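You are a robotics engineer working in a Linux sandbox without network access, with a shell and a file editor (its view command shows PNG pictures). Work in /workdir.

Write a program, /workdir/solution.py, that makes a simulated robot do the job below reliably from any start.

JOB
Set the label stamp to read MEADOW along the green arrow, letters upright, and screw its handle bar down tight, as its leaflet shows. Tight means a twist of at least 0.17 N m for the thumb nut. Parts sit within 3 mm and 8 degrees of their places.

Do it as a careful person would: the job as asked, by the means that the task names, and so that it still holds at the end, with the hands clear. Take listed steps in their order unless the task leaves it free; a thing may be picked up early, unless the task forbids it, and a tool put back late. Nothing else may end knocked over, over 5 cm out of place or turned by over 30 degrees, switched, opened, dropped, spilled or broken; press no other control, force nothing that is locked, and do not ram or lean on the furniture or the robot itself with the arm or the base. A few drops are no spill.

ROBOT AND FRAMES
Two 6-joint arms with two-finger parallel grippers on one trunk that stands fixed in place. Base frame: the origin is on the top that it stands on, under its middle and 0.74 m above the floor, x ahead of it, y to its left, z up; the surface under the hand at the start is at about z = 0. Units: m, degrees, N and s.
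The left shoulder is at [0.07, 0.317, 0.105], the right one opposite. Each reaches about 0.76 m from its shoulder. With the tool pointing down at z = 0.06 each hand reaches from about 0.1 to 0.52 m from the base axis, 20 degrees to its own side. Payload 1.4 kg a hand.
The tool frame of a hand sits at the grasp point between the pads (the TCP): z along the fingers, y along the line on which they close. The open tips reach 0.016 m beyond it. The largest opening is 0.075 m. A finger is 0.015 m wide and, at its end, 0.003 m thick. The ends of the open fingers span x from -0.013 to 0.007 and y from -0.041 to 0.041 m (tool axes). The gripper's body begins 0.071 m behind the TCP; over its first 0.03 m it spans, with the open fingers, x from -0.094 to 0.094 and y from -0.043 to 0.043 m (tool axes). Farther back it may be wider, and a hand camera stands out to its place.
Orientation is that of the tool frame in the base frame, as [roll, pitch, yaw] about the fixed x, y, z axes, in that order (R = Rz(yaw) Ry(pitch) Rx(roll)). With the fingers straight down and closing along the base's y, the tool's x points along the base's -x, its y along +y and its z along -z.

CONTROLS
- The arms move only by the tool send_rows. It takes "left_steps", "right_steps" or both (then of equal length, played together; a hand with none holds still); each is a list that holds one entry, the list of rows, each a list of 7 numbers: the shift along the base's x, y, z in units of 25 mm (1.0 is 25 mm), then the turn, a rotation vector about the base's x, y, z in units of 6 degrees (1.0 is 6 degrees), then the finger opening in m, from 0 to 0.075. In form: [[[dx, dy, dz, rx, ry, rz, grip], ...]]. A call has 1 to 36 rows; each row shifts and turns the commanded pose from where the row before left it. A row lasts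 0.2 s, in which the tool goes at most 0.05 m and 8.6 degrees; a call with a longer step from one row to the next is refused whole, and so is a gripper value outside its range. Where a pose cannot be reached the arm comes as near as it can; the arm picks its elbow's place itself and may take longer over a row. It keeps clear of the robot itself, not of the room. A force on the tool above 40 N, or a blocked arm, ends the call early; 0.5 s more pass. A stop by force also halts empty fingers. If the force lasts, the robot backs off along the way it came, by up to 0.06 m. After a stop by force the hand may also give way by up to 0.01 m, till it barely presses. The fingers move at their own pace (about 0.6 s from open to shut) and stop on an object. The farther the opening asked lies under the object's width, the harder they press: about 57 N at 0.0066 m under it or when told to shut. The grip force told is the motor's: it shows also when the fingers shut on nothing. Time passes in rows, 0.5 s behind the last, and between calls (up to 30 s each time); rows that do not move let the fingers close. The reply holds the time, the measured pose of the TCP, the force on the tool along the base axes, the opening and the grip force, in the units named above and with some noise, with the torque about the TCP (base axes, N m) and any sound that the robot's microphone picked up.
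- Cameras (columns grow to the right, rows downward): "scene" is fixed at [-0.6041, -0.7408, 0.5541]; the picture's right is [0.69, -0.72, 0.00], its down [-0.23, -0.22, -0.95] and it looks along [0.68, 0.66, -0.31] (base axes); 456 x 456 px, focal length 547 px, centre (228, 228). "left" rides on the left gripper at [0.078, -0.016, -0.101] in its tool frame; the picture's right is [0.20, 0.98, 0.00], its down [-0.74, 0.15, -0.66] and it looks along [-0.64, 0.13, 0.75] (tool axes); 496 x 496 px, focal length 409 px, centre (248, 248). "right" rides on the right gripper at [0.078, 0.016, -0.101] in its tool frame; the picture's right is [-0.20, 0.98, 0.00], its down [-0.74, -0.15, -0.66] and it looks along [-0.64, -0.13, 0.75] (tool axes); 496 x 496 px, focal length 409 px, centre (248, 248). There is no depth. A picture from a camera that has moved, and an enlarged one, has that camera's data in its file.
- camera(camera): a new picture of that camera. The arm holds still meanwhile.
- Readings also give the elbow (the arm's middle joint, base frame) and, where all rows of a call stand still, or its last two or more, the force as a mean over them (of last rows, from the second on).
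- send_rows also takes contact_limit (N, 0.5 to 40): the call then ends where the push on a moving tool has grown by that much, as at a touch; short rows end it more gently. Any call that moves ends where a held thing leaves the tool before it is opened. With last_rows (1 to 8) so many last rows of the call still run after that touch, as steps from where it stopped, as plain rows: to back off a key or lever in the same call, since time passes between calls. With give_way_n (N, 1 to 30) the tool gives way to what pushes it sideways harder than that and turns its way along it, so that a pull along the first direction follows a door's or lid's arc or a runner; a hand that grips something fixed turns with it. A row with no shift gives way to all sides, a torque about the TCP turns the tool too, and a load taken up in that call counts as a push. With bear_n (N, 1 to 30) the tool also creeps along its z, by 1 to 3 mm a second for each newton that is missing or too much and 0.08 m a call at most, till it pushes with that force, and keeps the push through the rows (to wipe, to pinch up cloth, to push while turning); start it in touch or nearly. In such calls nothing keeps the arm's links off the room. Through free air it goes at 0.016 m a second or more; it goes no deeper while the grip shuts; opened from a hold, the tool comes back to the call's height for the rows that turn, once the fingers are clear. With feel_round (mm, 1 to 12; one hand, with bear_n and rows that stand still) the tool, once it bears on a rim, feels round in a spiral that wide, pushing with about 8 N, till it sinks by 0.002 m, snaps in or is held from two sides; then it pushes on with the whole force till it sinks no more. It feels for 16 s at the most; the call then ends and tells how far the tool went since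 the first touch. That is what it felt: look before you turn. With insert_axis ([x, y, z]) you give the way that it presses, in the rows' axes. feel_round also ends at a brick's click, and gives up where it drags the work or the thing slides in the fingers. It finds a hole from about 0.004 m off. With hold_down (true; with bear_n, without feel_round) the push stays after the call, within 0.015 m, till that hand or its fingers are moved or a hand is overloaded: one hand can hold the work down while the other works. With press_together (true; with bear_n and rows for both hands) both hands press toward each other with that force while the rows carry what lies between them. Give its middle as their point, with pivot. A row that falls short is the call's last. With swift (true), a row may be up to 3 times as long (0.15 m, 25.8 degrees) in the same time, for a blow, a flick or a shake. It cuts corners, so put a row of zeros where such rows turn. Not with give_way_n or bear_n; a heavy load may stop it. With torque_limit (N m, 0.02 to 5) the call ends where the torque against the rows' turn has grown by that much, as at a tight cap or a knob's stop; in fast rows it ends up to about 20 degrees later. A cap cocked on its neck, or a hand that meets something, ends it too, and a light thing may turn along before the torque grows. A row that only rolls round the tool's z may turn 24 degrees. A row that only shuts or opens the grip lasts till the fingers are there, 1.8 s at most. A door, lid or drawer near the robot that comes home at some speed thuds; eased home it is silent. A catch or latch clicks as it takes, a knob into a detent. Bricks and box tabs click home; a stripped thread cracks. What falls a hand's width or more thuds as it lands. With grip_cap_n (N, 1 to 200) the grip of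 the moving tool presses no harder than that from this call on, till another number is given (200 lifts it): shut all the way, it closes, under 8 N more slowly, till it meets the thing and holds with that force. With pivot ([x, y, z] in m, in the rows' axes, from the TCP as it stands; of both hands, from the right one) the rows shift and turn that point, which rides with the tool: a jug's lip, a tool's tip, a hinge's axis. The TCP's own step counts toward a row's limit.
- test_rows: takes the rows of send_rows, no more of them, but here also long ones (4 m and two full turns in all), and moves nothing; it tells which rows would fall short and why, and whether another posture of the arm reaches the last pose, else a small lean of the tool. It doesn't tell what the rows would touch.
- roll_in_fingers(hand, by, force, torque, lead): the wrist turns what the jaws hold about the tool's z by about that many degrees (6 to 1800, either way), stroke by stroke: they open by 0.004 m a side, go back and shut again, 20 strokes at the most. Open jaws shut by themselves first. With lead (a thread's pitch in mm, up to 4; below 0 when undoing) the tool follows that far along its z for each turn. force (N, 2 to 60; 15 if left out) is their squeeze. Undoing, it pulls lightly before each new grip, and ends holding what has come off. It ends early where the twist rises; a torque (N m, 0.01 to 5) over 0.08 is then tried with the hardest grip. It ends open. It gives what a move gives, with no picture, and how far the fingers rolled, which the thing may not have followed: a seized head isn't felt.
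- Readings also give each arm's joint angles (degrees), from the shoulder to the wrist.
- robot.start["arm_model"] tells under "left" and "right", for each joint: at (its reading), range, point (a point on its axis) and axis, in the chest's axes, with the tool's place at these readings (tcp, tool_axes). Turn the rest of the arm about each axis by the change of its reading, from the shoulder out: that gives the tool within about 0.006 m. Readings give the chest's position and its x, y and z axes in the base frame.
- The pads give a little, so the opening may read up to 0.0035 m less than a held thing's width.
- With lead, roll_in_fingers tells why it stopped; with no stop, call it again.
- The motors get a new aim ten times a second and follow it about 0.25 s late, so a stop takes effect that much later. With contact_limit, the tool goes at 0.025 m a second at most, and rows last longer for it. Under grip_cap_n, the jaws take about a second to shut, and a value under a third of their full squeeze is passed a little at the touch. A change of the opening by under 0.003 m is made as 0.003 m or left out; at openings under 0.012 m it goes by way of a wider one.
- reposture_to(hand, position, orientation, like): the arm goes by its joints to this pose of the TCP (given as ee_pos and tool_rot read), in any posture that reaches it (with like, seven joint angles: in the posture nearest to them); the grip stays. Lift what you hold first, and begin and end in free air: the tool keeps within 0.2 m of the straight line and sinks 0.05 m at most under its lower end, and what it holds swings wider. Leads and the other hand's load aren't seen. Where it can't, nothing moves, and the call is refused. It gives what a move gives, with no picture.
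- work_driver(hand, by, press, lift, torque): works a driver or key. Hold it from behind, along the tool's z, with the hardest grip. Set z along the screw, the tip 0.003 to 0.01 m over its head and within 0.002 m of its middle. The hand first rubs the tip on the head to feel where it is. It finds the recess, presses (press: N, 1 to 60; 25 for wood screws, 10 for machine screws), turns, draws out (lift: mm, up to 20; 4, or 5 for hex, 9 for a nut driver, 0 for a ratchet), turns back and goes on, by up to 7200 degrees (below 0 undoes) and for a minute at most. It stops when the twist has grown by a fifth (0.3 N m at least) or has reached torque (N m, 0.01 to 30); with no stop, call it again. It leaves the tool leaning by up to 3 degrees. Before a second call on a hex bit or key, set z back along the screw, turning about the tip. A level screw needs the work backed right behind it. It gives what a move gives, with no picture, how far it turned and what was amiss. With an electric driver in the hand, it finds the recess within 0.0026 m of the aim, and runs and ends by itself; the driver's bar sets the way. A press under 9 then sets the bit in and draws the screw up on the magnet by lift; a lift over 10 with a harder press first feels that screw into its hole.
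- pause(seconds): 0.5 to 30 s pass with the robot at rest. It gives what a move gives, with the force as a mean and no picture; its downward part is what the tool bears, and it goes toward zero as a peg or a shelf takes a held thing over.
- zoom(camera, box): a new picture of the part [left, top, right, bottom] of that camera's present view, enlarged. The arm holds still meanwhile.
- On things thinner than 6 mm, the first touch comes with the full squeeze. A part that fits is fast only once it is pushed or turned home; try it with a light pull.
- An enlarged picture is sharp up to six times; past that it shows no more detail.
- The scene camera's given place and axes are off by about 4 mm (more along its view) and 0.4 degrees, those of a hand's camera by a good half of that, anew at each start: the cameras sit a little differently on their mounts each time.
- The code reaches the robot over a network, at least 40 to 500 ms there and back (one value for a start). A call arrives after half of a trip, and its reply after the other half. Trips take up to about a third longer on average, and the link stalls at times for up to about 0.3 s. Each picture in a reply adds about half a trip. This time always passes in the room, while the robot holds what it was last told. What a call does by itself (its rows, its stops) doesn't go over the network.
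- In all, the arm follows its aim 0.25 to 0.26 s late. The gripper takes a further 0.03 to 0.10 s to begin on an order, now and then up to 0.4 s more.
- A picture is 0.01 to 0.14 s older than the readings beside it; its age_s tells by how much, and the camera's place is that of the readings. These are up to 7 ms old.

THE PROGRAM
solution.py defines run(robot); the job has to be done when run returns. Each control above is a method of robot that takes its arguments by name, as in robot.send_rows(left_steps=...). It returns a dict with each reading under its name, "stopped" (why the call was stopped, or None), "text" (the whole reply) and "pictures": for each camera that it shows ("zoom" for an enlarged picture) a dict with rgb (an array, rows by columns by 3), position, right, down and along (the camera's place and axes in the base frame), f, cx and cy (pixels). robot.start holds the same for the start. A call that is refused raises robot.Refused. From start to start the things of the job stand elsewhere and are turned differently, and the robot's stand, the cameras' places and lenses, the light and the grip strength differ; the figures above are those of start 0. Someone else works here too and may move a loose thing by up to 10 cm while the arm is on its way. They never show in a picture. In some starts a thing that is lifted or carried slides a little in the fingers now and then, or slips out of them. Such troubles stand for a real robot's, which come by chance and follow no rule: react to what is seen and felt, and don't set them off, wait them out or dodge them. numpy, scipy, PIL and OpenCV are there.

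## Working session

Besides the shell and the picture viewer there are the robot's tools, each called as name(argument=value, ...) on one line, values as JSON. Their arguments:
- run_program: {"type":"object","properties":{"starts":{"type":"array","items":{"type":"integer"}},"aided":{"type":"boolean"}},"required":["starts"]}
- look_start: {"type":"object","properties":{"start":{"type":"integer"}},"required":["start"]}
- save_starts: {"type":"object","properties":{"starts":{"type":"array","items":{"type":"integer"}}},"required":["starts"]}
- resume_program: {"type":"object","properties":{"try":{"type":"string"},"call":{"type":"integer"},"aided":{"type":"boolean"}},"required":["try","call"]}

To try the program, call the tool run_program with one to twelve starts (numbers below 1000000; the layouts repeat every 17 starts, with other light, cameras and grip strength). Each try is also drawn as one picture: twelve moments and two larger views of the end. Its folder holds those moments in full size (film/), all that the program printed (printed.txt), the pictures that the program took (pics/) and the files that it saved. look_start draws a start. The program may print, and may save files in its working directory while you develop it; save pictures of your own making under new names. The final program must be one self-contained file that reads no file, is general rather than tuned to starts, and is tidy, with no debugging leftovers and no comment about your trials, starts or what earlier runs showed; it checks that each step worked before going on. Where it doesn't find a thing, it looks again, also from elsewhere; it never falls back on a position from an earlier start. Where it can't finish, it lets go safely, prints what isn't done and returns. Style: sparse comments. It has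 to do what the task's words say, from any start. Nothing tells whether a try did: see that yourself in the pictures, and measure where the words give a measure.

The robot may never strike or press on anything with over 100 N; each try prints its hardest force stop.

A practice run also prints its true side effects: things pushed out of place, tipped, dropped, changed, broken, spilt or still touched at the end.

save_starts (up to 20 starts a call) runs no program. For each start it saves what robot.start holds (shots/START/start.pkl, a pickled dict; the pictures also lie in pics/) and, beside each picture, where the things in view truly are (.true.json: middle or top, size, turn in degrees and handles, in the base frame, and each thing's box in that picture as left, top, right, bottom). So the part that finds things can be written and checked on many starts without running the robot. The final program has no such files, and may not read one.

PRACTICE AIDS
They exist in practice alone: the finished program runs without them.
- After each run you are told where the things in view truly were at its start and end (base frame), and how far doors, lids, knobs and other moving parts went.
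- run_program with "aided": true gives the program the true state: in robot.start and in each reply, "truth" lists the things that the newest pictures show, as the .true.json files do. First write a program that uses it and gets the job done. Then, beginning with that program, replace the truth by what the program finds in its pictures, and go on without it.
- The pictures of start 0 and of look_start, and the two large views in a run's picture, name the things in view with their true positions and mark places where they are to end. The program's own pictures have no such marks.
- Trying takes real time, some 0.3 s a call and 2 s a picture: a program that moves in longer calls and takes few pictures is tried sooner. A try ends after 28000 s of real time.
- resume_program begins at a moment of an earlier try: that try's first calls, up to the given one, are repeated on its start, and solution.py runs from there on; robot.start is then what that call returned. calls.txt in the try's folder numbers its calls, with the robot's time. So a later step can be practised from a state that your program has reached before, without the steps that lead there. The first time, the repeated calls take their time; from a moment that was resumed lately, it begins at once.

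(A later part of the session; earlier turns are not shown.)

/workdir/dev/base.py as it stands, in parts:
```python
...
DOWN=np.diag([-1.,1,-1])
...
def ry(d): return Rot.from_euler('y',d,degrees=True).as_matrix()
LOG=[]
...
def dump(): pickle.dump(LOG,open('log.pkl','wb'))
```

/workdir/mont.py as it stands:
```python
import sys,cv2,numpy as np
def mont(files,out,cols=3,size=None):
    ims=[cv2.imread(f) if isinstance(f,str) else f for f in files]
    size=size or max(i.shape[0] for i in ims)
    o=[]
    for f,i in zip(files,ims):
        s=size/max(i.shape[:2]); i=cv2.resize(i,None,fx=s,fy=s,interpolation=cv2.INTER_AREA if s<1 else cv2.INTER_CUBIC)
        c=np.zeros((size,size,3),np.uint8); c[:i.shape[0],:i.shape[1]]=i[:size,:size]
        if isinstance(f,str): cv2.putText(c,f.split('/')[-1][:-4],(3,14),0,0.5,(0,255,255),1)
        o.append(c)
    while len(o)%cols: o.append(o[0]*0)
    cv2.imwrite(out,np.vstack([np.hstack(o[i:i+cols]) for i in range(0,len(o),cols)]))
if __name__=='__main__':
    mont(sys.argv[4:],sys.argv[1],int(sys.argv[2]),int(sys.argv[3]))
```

```bash
cd /workdir; cat > dev/kin.py <<'E'
import numpy as np, pickle
from scipy.spatial.transform import Rotation as Rot
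J=[0,1,3,4,5,6]
def rod(w):
    return Rot.from_rotvec(w).as_matrix()
class Kin:
    def __init__(s,start,h):
        m=start['arm_model'][h]; c=np.array(start['chest position'])
        s.at=np.array(m['at'])[J]; s.rng=np.array(m['range'])[J]; s.pt=np.array(m['point'])[J]+c
        s.ax=np.array(m['axis'])[J]; s.ax/=np.linalg.norm(s.ax,axis=1)[:,None]
        s.tcp=np.array(m['tcp'])+c; u,_,v=np.linalg.svd(np.array(m['tool_axes']).T); s.R=u@v
    def fk(s,q,jac=False):
        R=np.eye(3);t=np.zeros(3);P=[];X=[]
        for i in range(6):
            P.append(R@s.pt[i]+t);X.append(R@s.ax[i])
            r=rod(s.ax[i]*np.radians(q[i]-s.at[i]))
            t=t+R@(s.pt[i]-r@s.pt[i]);R=R@r
        p=R@s.tcp+t
        if jac:
            X=np.array(X);P=np.array(P)
            return p,R@s.R,np.vstack([np.cross(X,p-P).T,X.T])
        return p,R@s.R
    def ik(s,p,R,q0):
        q=np.array(q0,float)
        for i in range(40):
            a,B,Jm=s.fk(q,True)
            e=np.r_[p-a,Rot.from_matrix(R@B.T).as_rotvec()]
            if np.abs(e).max()<1e-5: return q
            d=np.linalg.solve(Jm.T@Jm+1e-6*np.eye(6),Jm.T@e)
            q+=np.degrees(d*min(1,0.5/np.abs(d).max()))
        return None
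E
cat > t1.py <<'E'
import sys; sys.path.insert(0,'dev')
from kin import *
from base import *
for s in (0,11,5):
    st=pickle.load(open(f'shots/{s}/start.pkl','rb'))
    for h in ('left','right'):
        k=Kin(st,h); q=np.array([0,0,90,90,90,0.]); p,R,Jm=k.fk(q,True); print(s,h,p.round(4),R.round(3).tolist(),k.pt[0])
st=pickle.load(open(f'shots/11/start.pkl','rb'))
k=Kin(st,'right')
L=pickle.load(open('runs/004_start11/log.pkl','rb'))
for e in L[::6]:
    if e[0]=='go':
        r=e[4]; q=np.array(r['right_joint angles'])[J]; p,R=k.fk(q); print(((p-r['right_ee_pos'])*1000).round(1), Rot.from_matrix(R@Rot.from_euler('xyz',r['right_tool_rot'],degrees=True).as_matrix().T).as_rotvec(degrees=True).round(2))
for tilt in (-5,0,5,10,20,30,45):
  o=[]
  for z in (0.008,0.025,0.045,0.06,0.08,0.1,0.12,0.15,0.2):
    ok=[];q=np.array([0,0,110,70,90,0.])
    for r in np.arange(0.2,0.75,0.005):
        q2=k.ik(np.array([0.06+r,-0.3,z]),ry(-tilt)@DOWN,q)
        if q2 is None: break
        q=q2
        if (q>k.rng[:,0]).all() and (q<k.rng[:,1]).all(): ok.append(r)
    q=np.array([0,0,110,70,90,0.])
    for r in np.arange(0.2,0.0,-0.005):
        q2=k.ik(np.array([0.06+r,-0.3,z]),ry(-tilt)@DOWN,q)
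        if q2 is None: break
        q=q2
        if (q>k.rng[:,0]).all() and (q<k.rng[:,1]).all(): ok.append(r)
    o.append('z%.3f:%.2f-%.3f'%(z,min(ok),max(ok)) if ok else 'z%.3f:-'%z)
  print(tilt,*o)
E
python3 t1.py; python3 mont.py m1.png 3 496 $(ls runs/004_start11/pics/*.png | tail -n +4| head -12)
```

```text
0 left [0.2809 0.3    0.1888] [[-1.0, 0.0, 0.0], [0.0, 1.0, 0.0], [-0.0, 0.0, -1.0]] [0.06   0.3001 0.0641]
0 right [ 0.281  -0.2999  0.1887] [[-1.0, 0.0, 0.0], [0.0, 1.0, 0.0], [-0.0, 0.0, -1.0]] [ 0.06   -0.2999  0.0641]
11 left [0.281  0.3002 0.1888] [[-1.0, 0.0, 0.0], [0.0, 1.0, -0.0], [-0.0, -0.0, -1.0]] [0.06   0.3002 0.0642]
11 right [ 0.281  -0.2998  0.1888] [[-1.0, 0.0, -0.0], [0.0, 1.0, 0.0], [0.0, 0.0, -1.0]] [ 0.06   -0.2998  0.0642]
5 left [0.2811 0.3001 0.1889] [[-1.0, -0.0, -0.0], [-0.0, 1.0, -0.0], [0.0, -0.0, -1.0]] [0.0601 0.3001 0.0643]
5 right [ 0.2811 -0.3     0.189 ] [[-1.0, 0.0, 0.0], [0.0, 1.0, 0.0], [-0.0, 0.0, -1.0]] [ 0.0601 -0.2999  0.0643]
[0.2 0.4 0.2] [ 0.02 -0.   -0.  ]
[-0.3  0.3 -0. ] [-0.09 -0.    0.01]
[ 0.1 -0.1  0.1] [0.02 0.04 0.01]
[-0.2  0.7 -0.2] [-0.03  0.03  0.  ]
[-0.1  0.4  0.2] [0.07 0.04 0.  ]
-5 z0.008:0.00-0.445 z0.025:0.00-0.435 z0.045:0.00-0.425 z0.060:0.00-0.415 z0.080:0.01-0.395 z0.100:0.03-0.375 z0.120:0.06-0.350 z0.150:0.12-0.285 z0.200:-
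0 z0.008:0.00-0.470 z0.025:0.00-0.460 z0.045:0.00-0.450 z0.060:0.00-0.440 z0.080:0.02-0.430 z0.100:0.03-0.410 z0.120:0.06-0.390 z0.150:0.10-0.345 z0.200:-
5 z0.008:0.00-0.490 z0.025:0.00-0.485 z0.045:0.00-0.475 z0.060:0.01-0.470 z0.080:0.02-0.455 z0.100:0.03-0.440 z0.120:0.05-0.425 z0.150:0.09-0.390 z0.200:-
10 z0.008:0.00-0.510 z0.025:0.00-0.505 z0.045:0.00-0.500 z0.060:0.01-0.490 z0.080:0.02-0.480 z0.100:0.03-0.470 z0.120:0.05-0.455 z0.150:0.08-0.425 z0.200:0.16-0.345
20 z0.008:0.01-0.555 z0.025:0.01-0.550 z0.045:0.02-0.540 z0.060:0.02-0.535 z0.080:0.02-0.525 z0.100:0.03-0.520 z0.120:0.04-0.505 z0.150:0.06-0.490 z0.200:0.11-0.440
30 z0.008:0.06-0.600 z0.025:0.05-0.595 z0.045:0.05-0.585 z0.060:0.05-0.580 z0.080:0.05-0.575 z0.100:0.05-0.565 z0.120:0.05-0.555 z0.150:0.05-0.535 z0.200:0.08-0.500
45 z0.008:0.13-0.660 z0.025:0.12-0.660 z0.045:0.11-0.655 z0.060:0.10-0.650 z0.080:0.08-0.640 z0.100:0.06-0.635 z0.120:0.04-0.625 z0.150:0.04-0.610 z0.200:0.05-0.580
```

View /workdir/m1.png

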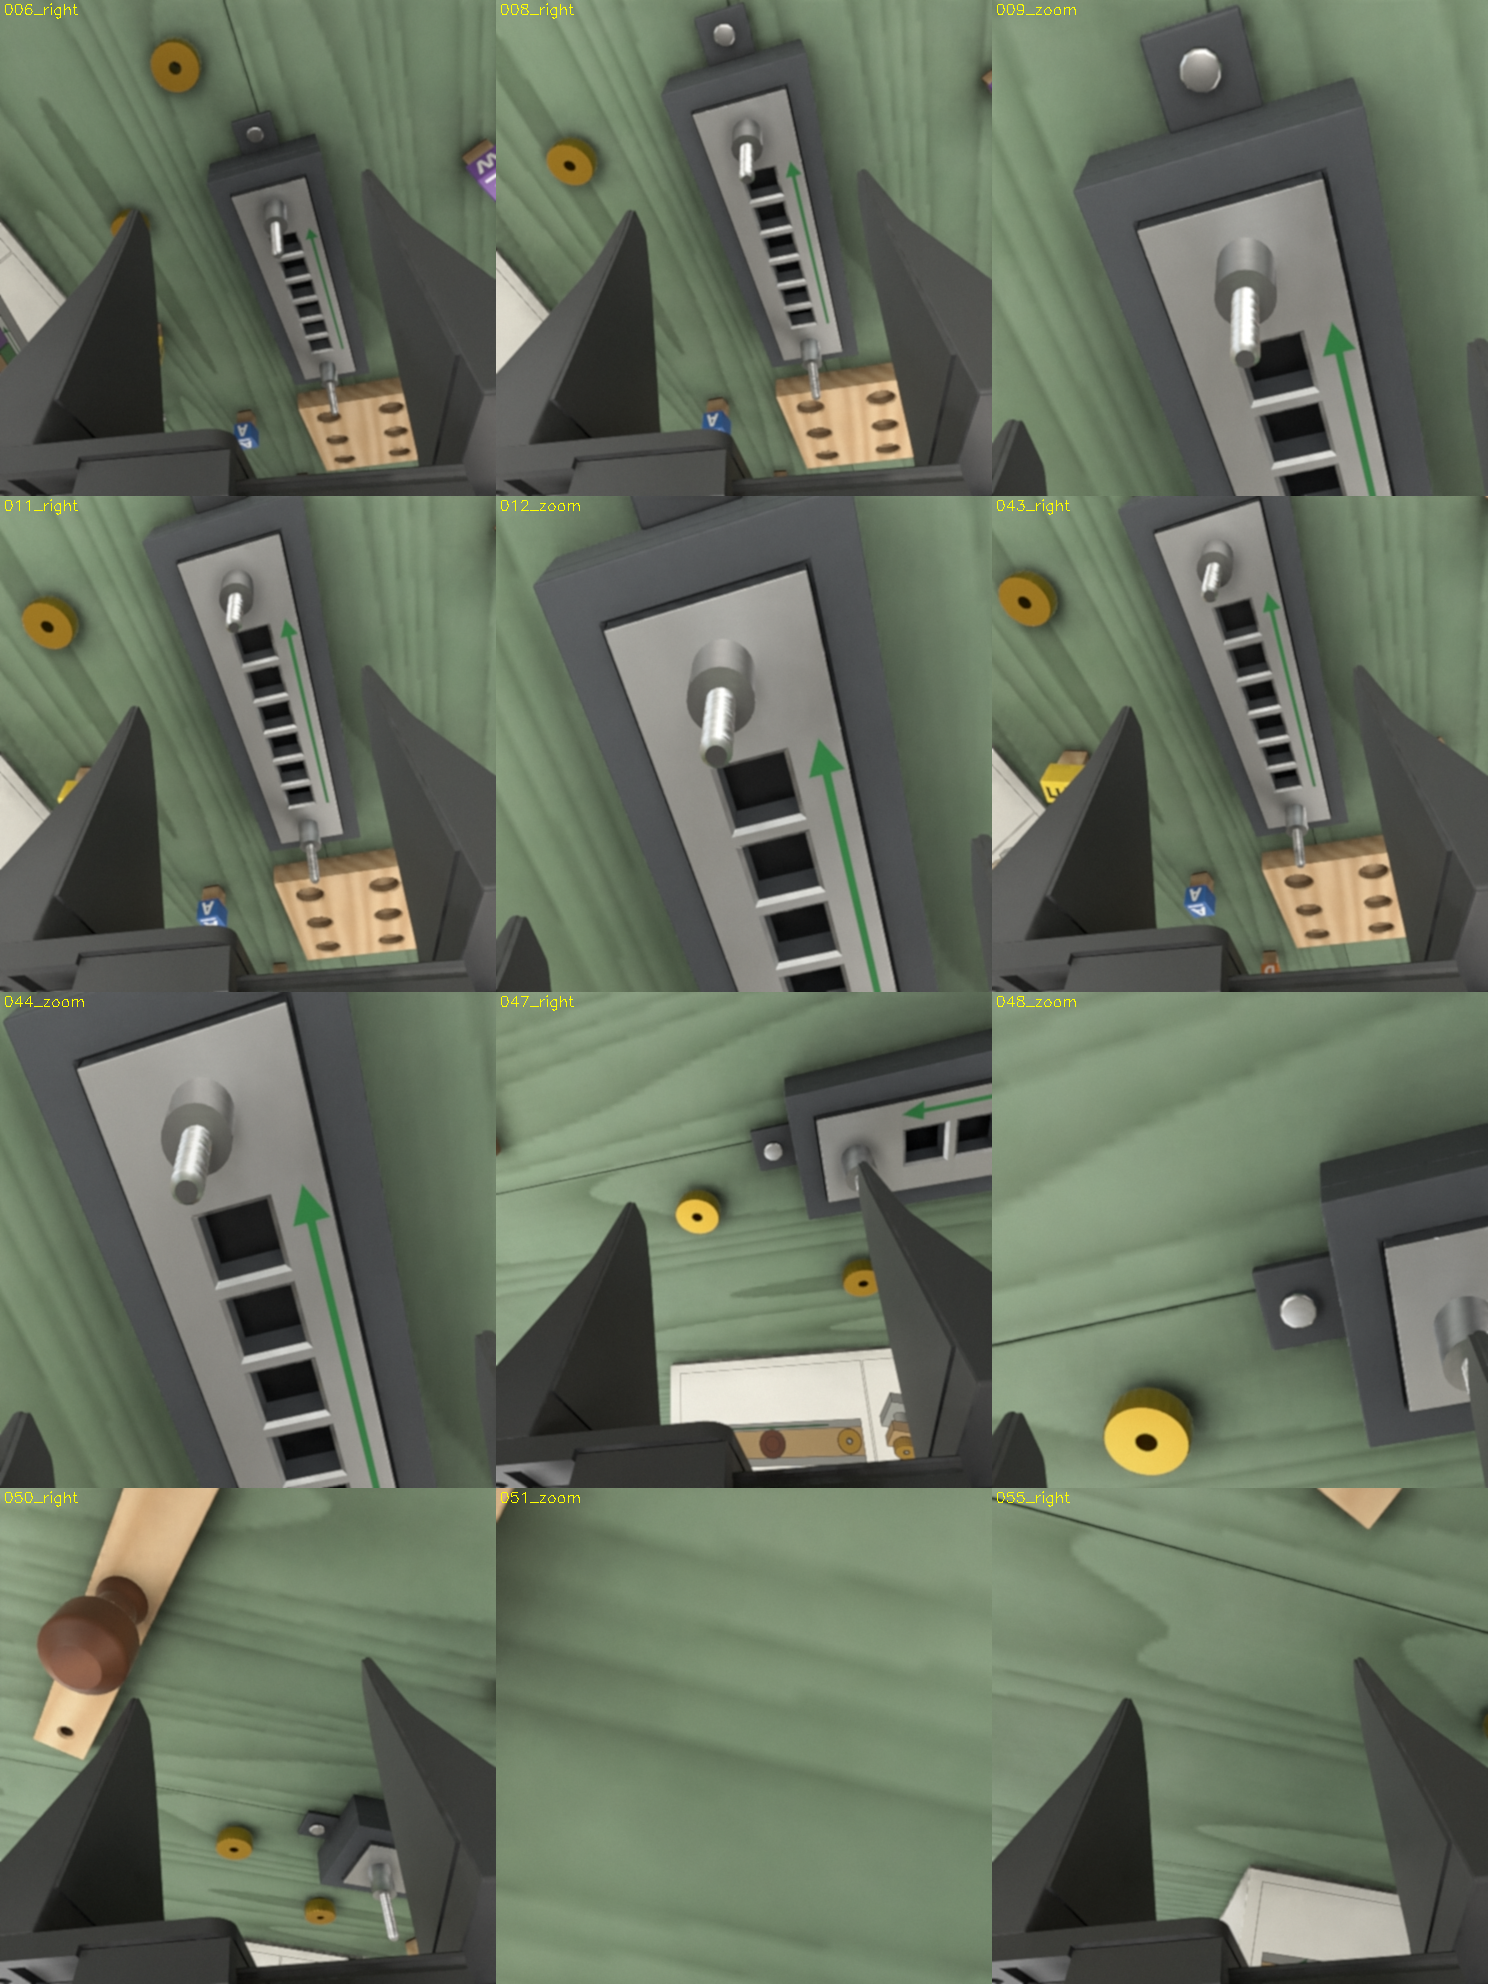

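```bash
cd /workdir; cat > dev/e2.py <<'E'
def proj(c,P):
    d=np.array(P)-c['position']; z=d@c['along']
    return np.array([c['cx']+c['f']*(d@c['right'])/z,c['cy']+c['f']*(d@c['down'])/z]),z
def run(robot):
    c=robot.start['pictures']['scene']
    for t in robot.start['truth']:
        n=t['name']
        if n not in('letter block','handle bar','thumb nut','stamp frame','stamp leaflet'): continue
        a=np.radians(t['yaw']); u=np.array([np.cos(a),np.sin(a),0]); P=np.array(t['centre'])
        pts=[P] if n in('letter block','thumb nut','stamp leaflet') else [P-u*.07,P,P+u*.07]
        for P in pts:
            (x,y),z=proj(c,P); h=38 if n!='stamp leaflet' else 130
            if not(10<x<446 and 10<y<446): continue
            x=np.clip(x,h,456-h);y=np.clip(y,h,456-h)
            r=robot.zoom(camera='scene',box=[int(x)-h,int(y)-h,int(x)+h,int(y)+h])
            LOG.append((t,P,r['pictures']['zoom']))
    dump()
E
cat dev/base.py dev/e2.py > solution.py
python3 - <<'E'
import pickle,numpy as np,cv2,sys
sys.path.insert(0,'/workdir')
from mont import mont
ims=[pickle.load(open(f'/workdir/shots/{s}/start.pkl','rb'))['pictures'][h]['rgb'][...,::-1] for s in range(17) for h in ('left','right')]
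mont(ims,'/workdir/m2.png',8,170)
E
```

```text
(no output)
```

run_program(starts=[5,2,16,12], aided=true)

```text
start 5: the program ran to its end; ended at 3 s after 15 calls; force stops 0; side effects: none; picture: runs/005_start5/film.png
truly, at the start (base frame, m): letter block middle [0.389, 0.112, 0.017], turned -179.0 degrees; letter block middle [0.125, 0.169, 0.017], turned 179.0 degrees; letter block middle [0.177, 0.073, 0.017], turned 81.0 degrees; letter block middle [0.404, 0.003, 0.017], turned 74.0 degrees; letter block middle [0.376, 0.389, 0.017], turned 3.0 degrees; letter block middle [0.394, 0.046, 0.017], turned 97.0 degrees; handle bar middle [0.302, -0.242, 0.032], turned 100.0 degrees; thumb nut middle [0.229, -0.208, 0.007], turned -63.0 degrees; thumb nut middle [0.224, 0.135, 0.007], turned -151.0 degrees; letter holder middle [0.287, 0.305, 0.009], turned -90.0 degrees; stamp frame middle [0.302, 0.06, 0.044], turned -90.0 degrees; stamp leaflet middle [0.56, 0.014, 0.133], turned -89.0 degrees
truly, at the end (base frame, m): letter block middle [0.389, 0.112, 0.017], turned -179.0 degrees; letter block middle [0.125, 0.169, 0.017], turned 179.0 degrees; letter block middle [0.177, 0.073, 0.017], turned 81.0 degrees; letter block middle [0.404, 0.003, 0.017], turned 74.0 degrees; letter block middle [0.376, 0.389, 0.017], turned 3.0 degrees; letter block middle [0.394, 0.046, 0.017], turned 97.0 degrees; handle bar middle [0.302, -0.242, 0.032], turned 100.0 degrees; thumb nut middle [0.229, -0.208, 0.007], turned -63.0 degrees; thumb nut middle [0.224, 0.135, 0.007], turned -151.0 degrees; letter holder middle [0.287, 0.305, 0.009], turned -90.0 degrees; stamp frame middle [0.302, 0.06, 0.044], turned -90.0 degrees; stamp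 leaflet middle [0.56, 0.014, 0.133], turned -89.0 degrees

start 2: the program ran to its end; ended at 7 s after 15 calls; force stops 0; side effects: none; picture: runs/005_start2/film.png
truly, at the start (base frame, m): letter block middle [0.205, 0.003, 0.017], turned 96.0 degrees; letter block middle [0.46, 0.027, 0.017], turned 151.0 degrees; letter block middle [0.236, -0.105, 0.017], turned -167.0 degrees; letter block middle [0.426, 0.115, 0.017], turned -166.0 degrees; letter block middle [0.448, 0.171, 0.017], turned -62.0 degrees; letter block middle [0.257, 0.024, 0.017], turned 179.0 degrees; handle bar middle [0.268, -0.411, 0.032], turned 102.0 degrees; thumb nut middle [0.278, -0.226, 0.007], turned 141.0 degrees; thumb nut middle [0.485, -0.295, 0.007], turned 165.0 degrees; letter holder middle [0.337, 0.205, 0.009], turned -90.0 degrees; stamp frame middle [0.352, -0.04, 0.044], turned -90.0 degrees; stamp leaflet middle [0.615, -0.042, 0.133], turned -88.0 degrees; toy lantern middle [0.242, -0.611, 0.049], turned -90.0 degrees
truly, at the end (base frame, m): letter block middle [0.205, 0.003, 0.017], turned 96.0 degrees; letter block middle [0.46, 0.027, 0.017], turned 151.0 degrees; letter block middle [0.236, -0.105, 0.017], turned -167.0 degrees; letter block middle [0.426, 0.115, 0.017], turned -166.0 degrees; letter block middle [0.448, 0.171, 0.017], turned -62.0 degrees; letter block middle [0.257, 0.024, 0.017], turned 179.0 degrees; handle bar middle [0.268, -0.411, 0.032], turned 102.0 degrees; thumb nut middle [0.278, -0.226, 0.007], turned 141.0 degrees; thumb nut middle [0.485, -0.295, 0.007], turned 165.0 degrees; letter holder middle [0.337, 0.205, 0.009], turned -90.0 degrees; stamp frame middle [0.352, -0.04, 0.044], turned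 -90.0 degrees; stamp leaflet middle [0.615, -0.042, 0.133], turned -88.0 degrees; toy lantern middle [0.242, -0.611, 0.049], turned -90.0 degrees

start 16: the program ran to its end; ended at 1 s after 15 calls; force stops 0; side effects: none; picture: runs/005_start16/film.png
truly, at the start (base frame, m): letter block middle [0.209, 0.34, 0.017], turned -81.0 degrees; letter block middle [0.441, 0.45, 0.017], turned 98.0 degrees; letter block middle [0.239, -0.017, 0.017], turned -38.0 degrees; letter block middle [0.227, 0.124, 0.017], turned 176.0 degrees; letter block middle [0.437, 0.265, 0.017], turned -37.0 degrees; letter block middle [0.178, 0.021, 0.017], turned -36.0 degrees; handle bar middle [0.312, -0.315, 0.032], turned -27.0 degrees; thumb nut middle [0.162, -0.157, 0.007], turned -23.0 degrees; thumb nut middle [0.428, -0.012, 0.007], turned 152.0 degrees; letter holder middle [0.337, 0.305, 0.009], turned -90.0 degrees; stamp leaflet middle [0.602, 0.158, 0.133], turned -79.0 degrees; stamp frame middle [0.352, 0.06, 0.044], turned -90.0 degrees; toy lantern middle [0.242, -0.511, 0.049], turned -90.0 degrees
truly, at the end (base frame, m): letter block middle [0.209, 0.34, 0.017], turned -81.0 degrees; letter block middle [0.441, 0.45, 0.017], turned 98.0 degrees; letter block middle [0.239, -0.017, 0.017], turned -38.0 degrees; letter block middle [0.227, 0.124, 0.017], turned 176.0 degrees; letter block middle [0.437, 0.265, 0.017], turned -37.0 degrees; letter block middle [0.178, 0.021, 0.017], turned -36.0 degrees; handle bar middle [0.312, -0.315, 0.032], turned -27.0 degrees; thumb nut middle [0.162, -0.157, 0.007], turned -23.0 degrees; thumb nut middle [0.428, -0.012, 0.007], turned 152.0 degrees; letter holder middle [0.337,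 0.305, 0.009], turned -90.0 degrees; stamp leaflet middle [0.602, 0.158, 0.133], turned -79.0 degrees; stamp frame middle [0.352, 0.06, 0.044], turned -90.0 degrees; toy lantern middle [0.242, -0.511, 0.049], turned -90.0 degrees

start 12: the program ran to its end; ended at 1 s after 15 calls; force stops 0; side effects: none; picture: runs/005_start12/film.png
truly, at the start (base frame, m): letter block middle [0.176, 0.205, 0.017], turned 129.0 degrees; letter block middle [0.263, -0.014, 0.017], turned -140.0 degrees; letter block middle [0.228, -0.129, 0.017], turned 17.0 degrees; letter block middle [0.443, 0.042, 0.017], turned 22.0 degrees; letter block middle [0.228, 0.022, 0.01], turned 21.0 degrees; letter block middle [0.448, -0.097, 0.017], turned 131.0 degrees; handle bar middle [0.463, -0.318, 0.032], turned -103.0 degrees; thumb nut middle [0.33, -0.339, 0.007], turned -121.0 degrees; thumb nut middle [0.275, -0.431, 0.007], turned -32.0 degrees; stamp frame middle [0.352, -0.14, 0.044], turned -90.0 degrees; letter holder middle [0.333, 0.099, 0.009], turned -93.0 degrees; stamp leaflet middle [0.617, -0.17, 0.133], turned -92.0 degrees; coir tablet middle [0.317, 0.67, 0.01], turned -90.0 degrees; charcoal carton middle [0.237, 0.665, 0.01], turned -96.0 degrees
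truly, at the end (base frame, m): letter block middle [0.176, 0.205, 0.017], turned 129.0 degrees; letter block middle [0.263, -0.014, 0.017], turned -140.0 degrees; letter block middle [0.228, -0.129, 0.017], turned 17.0 degrees; letter block middle [0.443, 0.042, 0.017], turned 22.0 degrees; letter block middle [0.228, 0.022, 0.01], turned 21.0 degrees; letter block middle [0.448, -0.097, 0.017], turned 131.0 degrees; handle bar middle [0.463, -0.318, 0.032], turned -103.0 degrees; thumb nut middle [0.33, -0.339, 0.007], turned -121.0 degrees; thumb nut middle [0.275, -0.431, 0.007], turned -32.0 degrees; stamp frame middle [0.352, -0.14, 0.044], turned -90.0 degrees; letter holder middle [0.333, 0.099, 0.009], turned -93.0 degrees; stamp leaflet middle [0.617, -0.17, 0.133], turned -92.0 degrees; coir tablet middle [0.317, 0.67, 0.01], turned -90.0 degrees; charcoal carton middle [0.237, 0.665, 0.01], turned -96.0 degrees
```

View /workdir/m2.png

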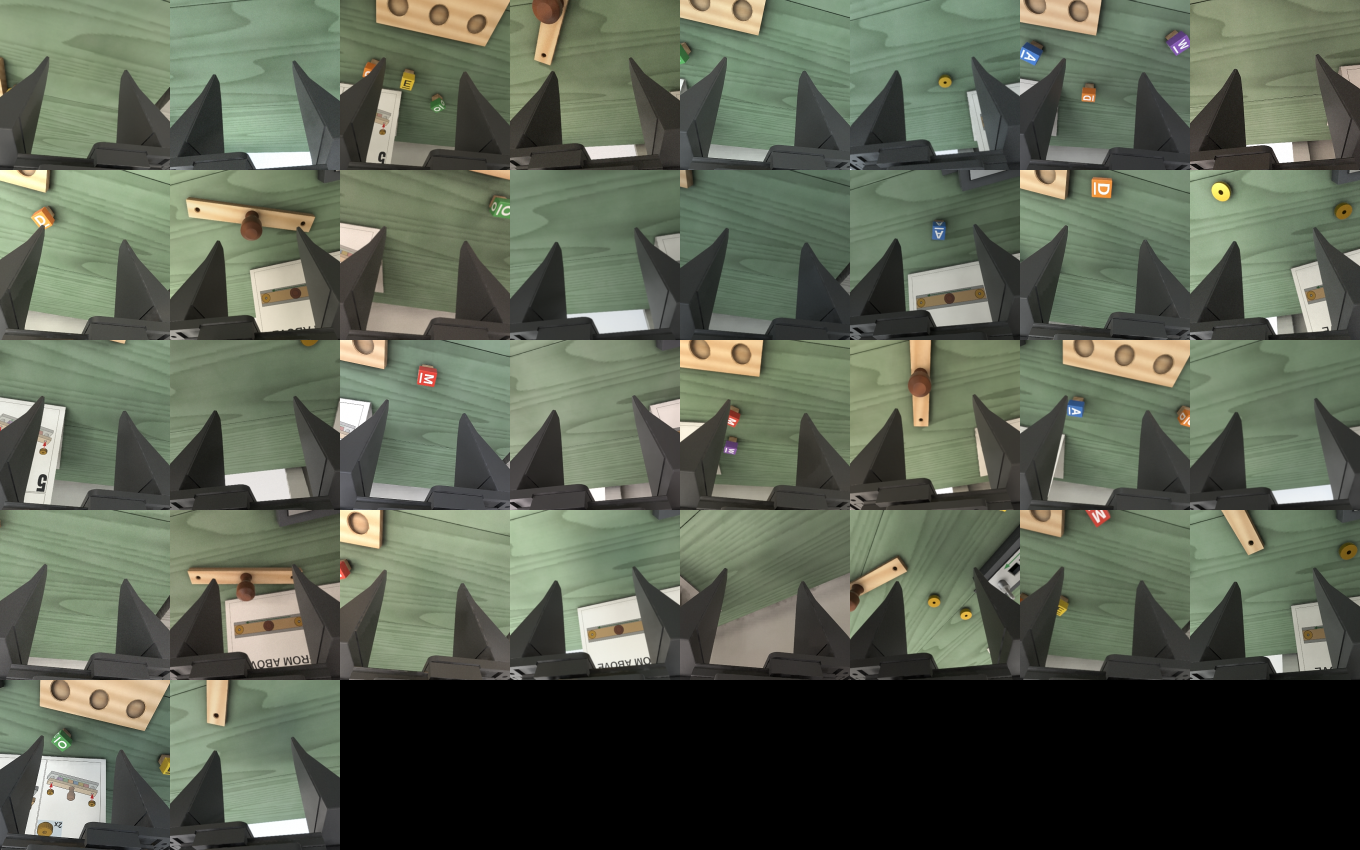

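```bash
cd /workdir; python3 - <<'E'
import pickle,numpy as np,cv2,sys
from mont import mont
ims=[];im2=[]
for s in (5,2,16,12):
    L=pickle.load(open(f'runs/005_start{s}/log.pkl','rb'))
    for t,P,c in L:
        if t['name'] in('letter block','thumb nut'): ims.append(c['rgb'][128:328,128:328,::-1].copy())
        elif t['name']!='stamp leaflet' and s in (5,2): im2.append(c['rgb'][...,::-1].copy())
mont(ims,'m1.png',8,200); mont(im2,'m2.png',4,380)
E
```

```text
(no output)
```

View /workdir/m1.png

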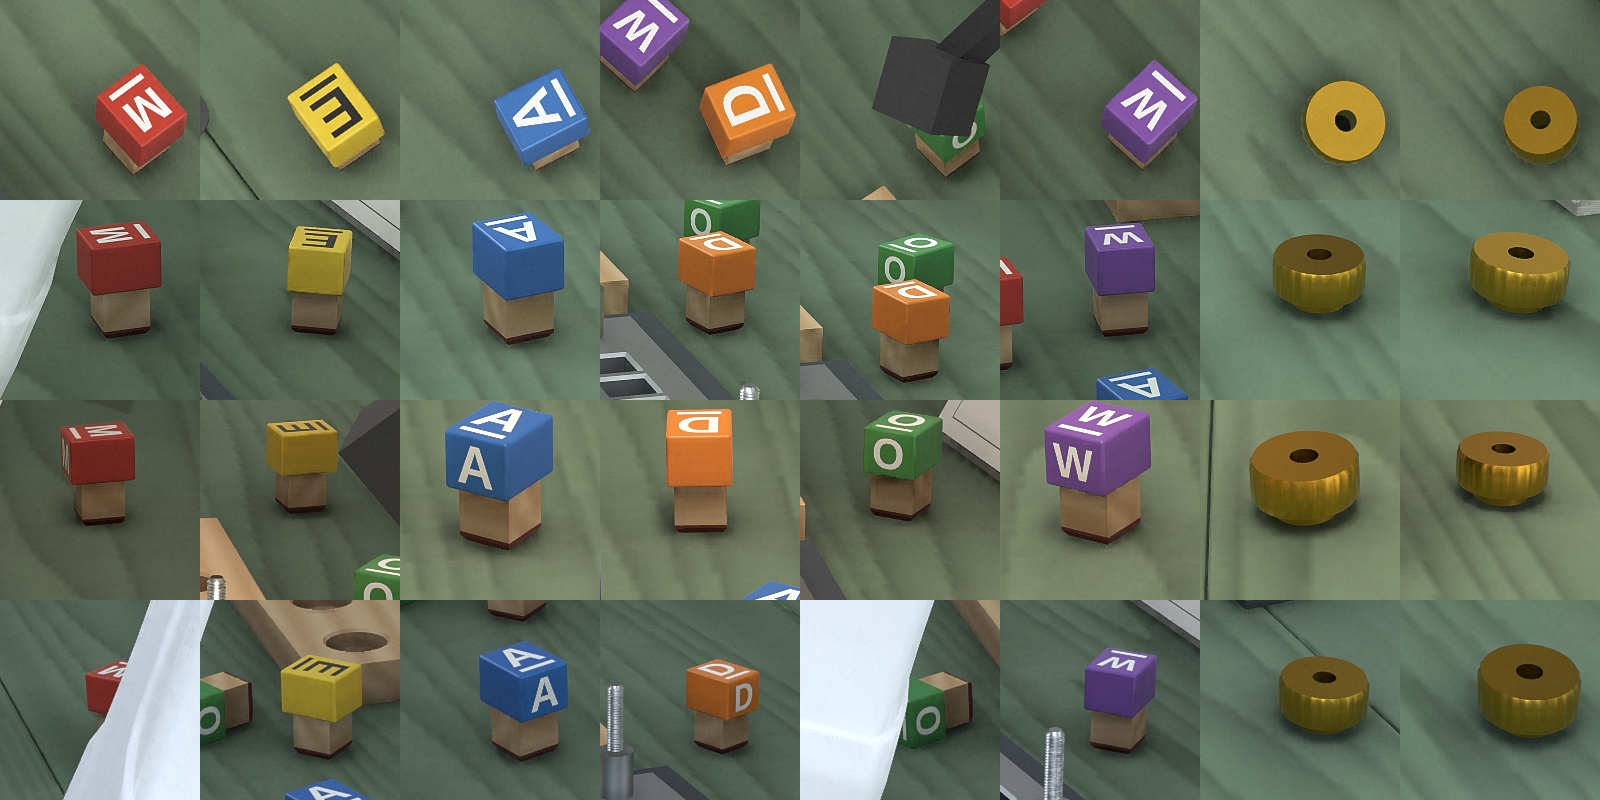

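View /workdir/m2.png

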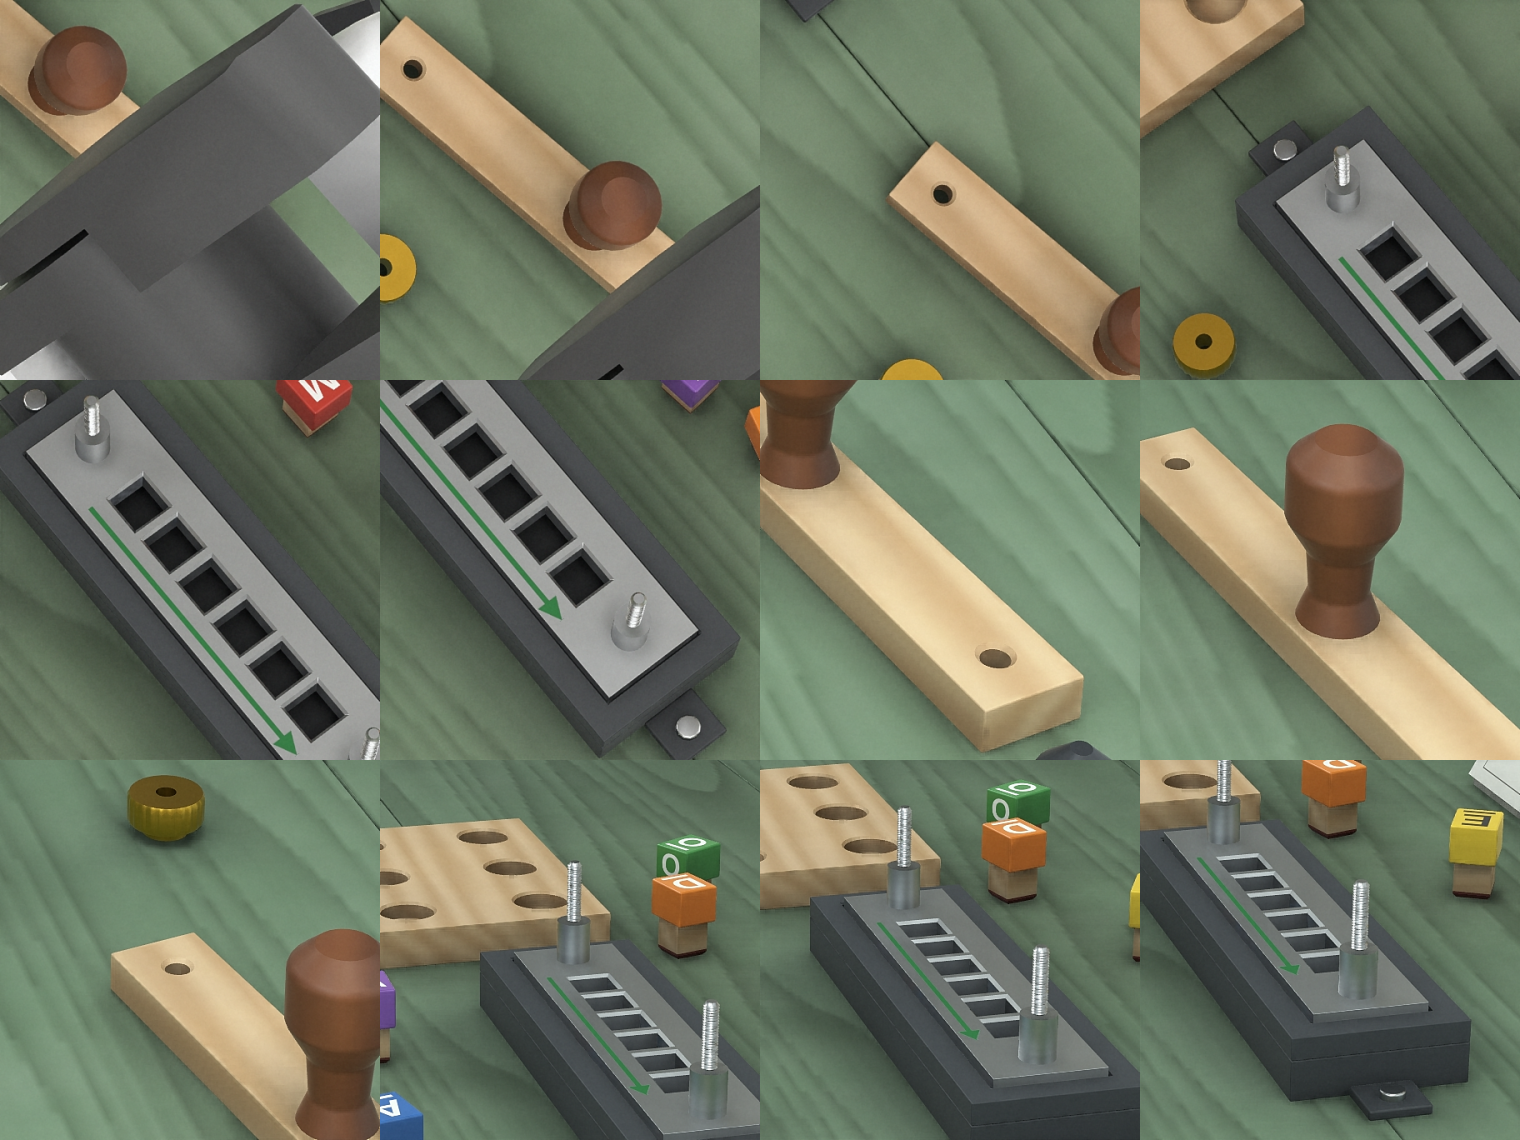

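```bash
cd /workdir; cat > dev/geo.py <<'E'
import numpy as np, cv2, pickle
from scipy.spatial.transform import Rotation as Rot
from scipy.optimize import least_squares
def rz(d): return Rot.from_euler('z',d,degrees=True).as_matrix()
def camR(c):
    u,_,v=np.linalg.svd(np.array([c['right'],c['down'],c['along']]).T); return u@v
def proj(c,P):
    X=(np.atleast_2d(P)-c['position'])@camR(c)
    return np.c_[c['cx']+c['f']*X[:,0]/X[:,2],c['cy']+c['f']*X[:,1]/X[:,2]]-0.5
def show(c,polys,s=2,crop=None):
    im=cv2.resize(c['rgb'][...,::-1],None,fx=s,fy=s,interpolation=cv2.INTER_CUBIC)
    for P in polys:
        u=(proj(c,P)+.5)*s-.5
        cv2.polylines(im,[np.int32(u*16)],False,(255,0,255),1,cv2.LINE_AA,4)
    return im
def rectify(c,R,t,x0,x1,y0,y1,z,res=10):
    xs=x0+(np.arange(int((x1-x0)*res))+.5)/res; ys=y1-(np.arange(int((y1-y0)*res))+.5)/res
    X,Y=np.meshgrid(xs,ys); P=np.c_[X.ravel(),Y.ravel(),np.full(X.size,z)]/1000
    u=proj(c,P@R.T+t).astype(np.float32).reshape(*X.shape,2)
    return cv2.remap(c['rgb'],u[...,0],u[...,1],cv2.INTER_CUBIC)[...,::-1].copy()
def grid(im,x0,y1,res,step=5):
    im=im.copy();H,W=im.shape[:2]
    for x in np.arange(np.ceil(x0/step)*step,x0+W/res,step):
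        u=int((x-x0)*res); cv2.line(im,(u,0),(u,8),(0,255,255),1); cv2.putText(im,str(int(x)),(u-8,20),0,.35,(0,255,255),1)
    for y in np.arange(np.floor(y1/step)*step,y1-H/res,-step):
        v=int((y1-y)*res); cv2.line(im,(0,v),(8,v),(0,255,255),1); cv2.putText(im,str(int(y)),(10,v+4),0,.35,(0,255,255),1)
    return im
E
cat > t2.py <<'E'
import sys; sys.path.insert(0,'dev')
from geo import *
L=pickle.load(open('runs/005_start5/log.pkl','rb'))
F=[(t,P,c) for t,P,c in L if t['name']=='stamp frame']
c=F[1][2]; s=456/380
# plate corners picked in the middle and last zoom
pts=[(1,[115,11],[-100,22]),(1,[27,74],[-100,-22]),(2,[319,251],[100,22]),(2,[229,318],[100,-22])]
R=rz(-90); t0=np.array([0.302,0.06,0.028])
def f(x):
    Rr=Rot.from_rotvec(x[3:]).as_matrix()@R
    return np.r_[np.concatenate([proj(F[i][2],(np.r_[p,0]/1000)@Rr.T+t0+x[:3])[0]-np.array(u)*s for i,u,p in pts]),x[3:5]*500]
x=least_squares(f,np.zeros(6)).x; print(x,f(x))
Rr=Rot.from_rotvec(x[3:]).as_matrix()@R
a=rectify(F[0][2],Rr,t0+x[:3],-135,5,-38,38,0,10); b=rectify(F[2][2],Rr,t0+x[:3],-5,135,-38,38,0,10)
cv2.imwrite('m1.png',np.vstack([grid(a,-135,38,10),grid(b,-5,38,10)]))
E
python3 t2.py
```

```text
[ 0.00769683 -0.01212714 -0.00845925 -0.00033216 -0.00022163 -0.00016727] [-0.80791025  0.64490927  0.67128345 -1.06666821 -0.9950815   0.05060274
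  1.11250006  0.35776081 -0.16608079 -0.11081419]
```

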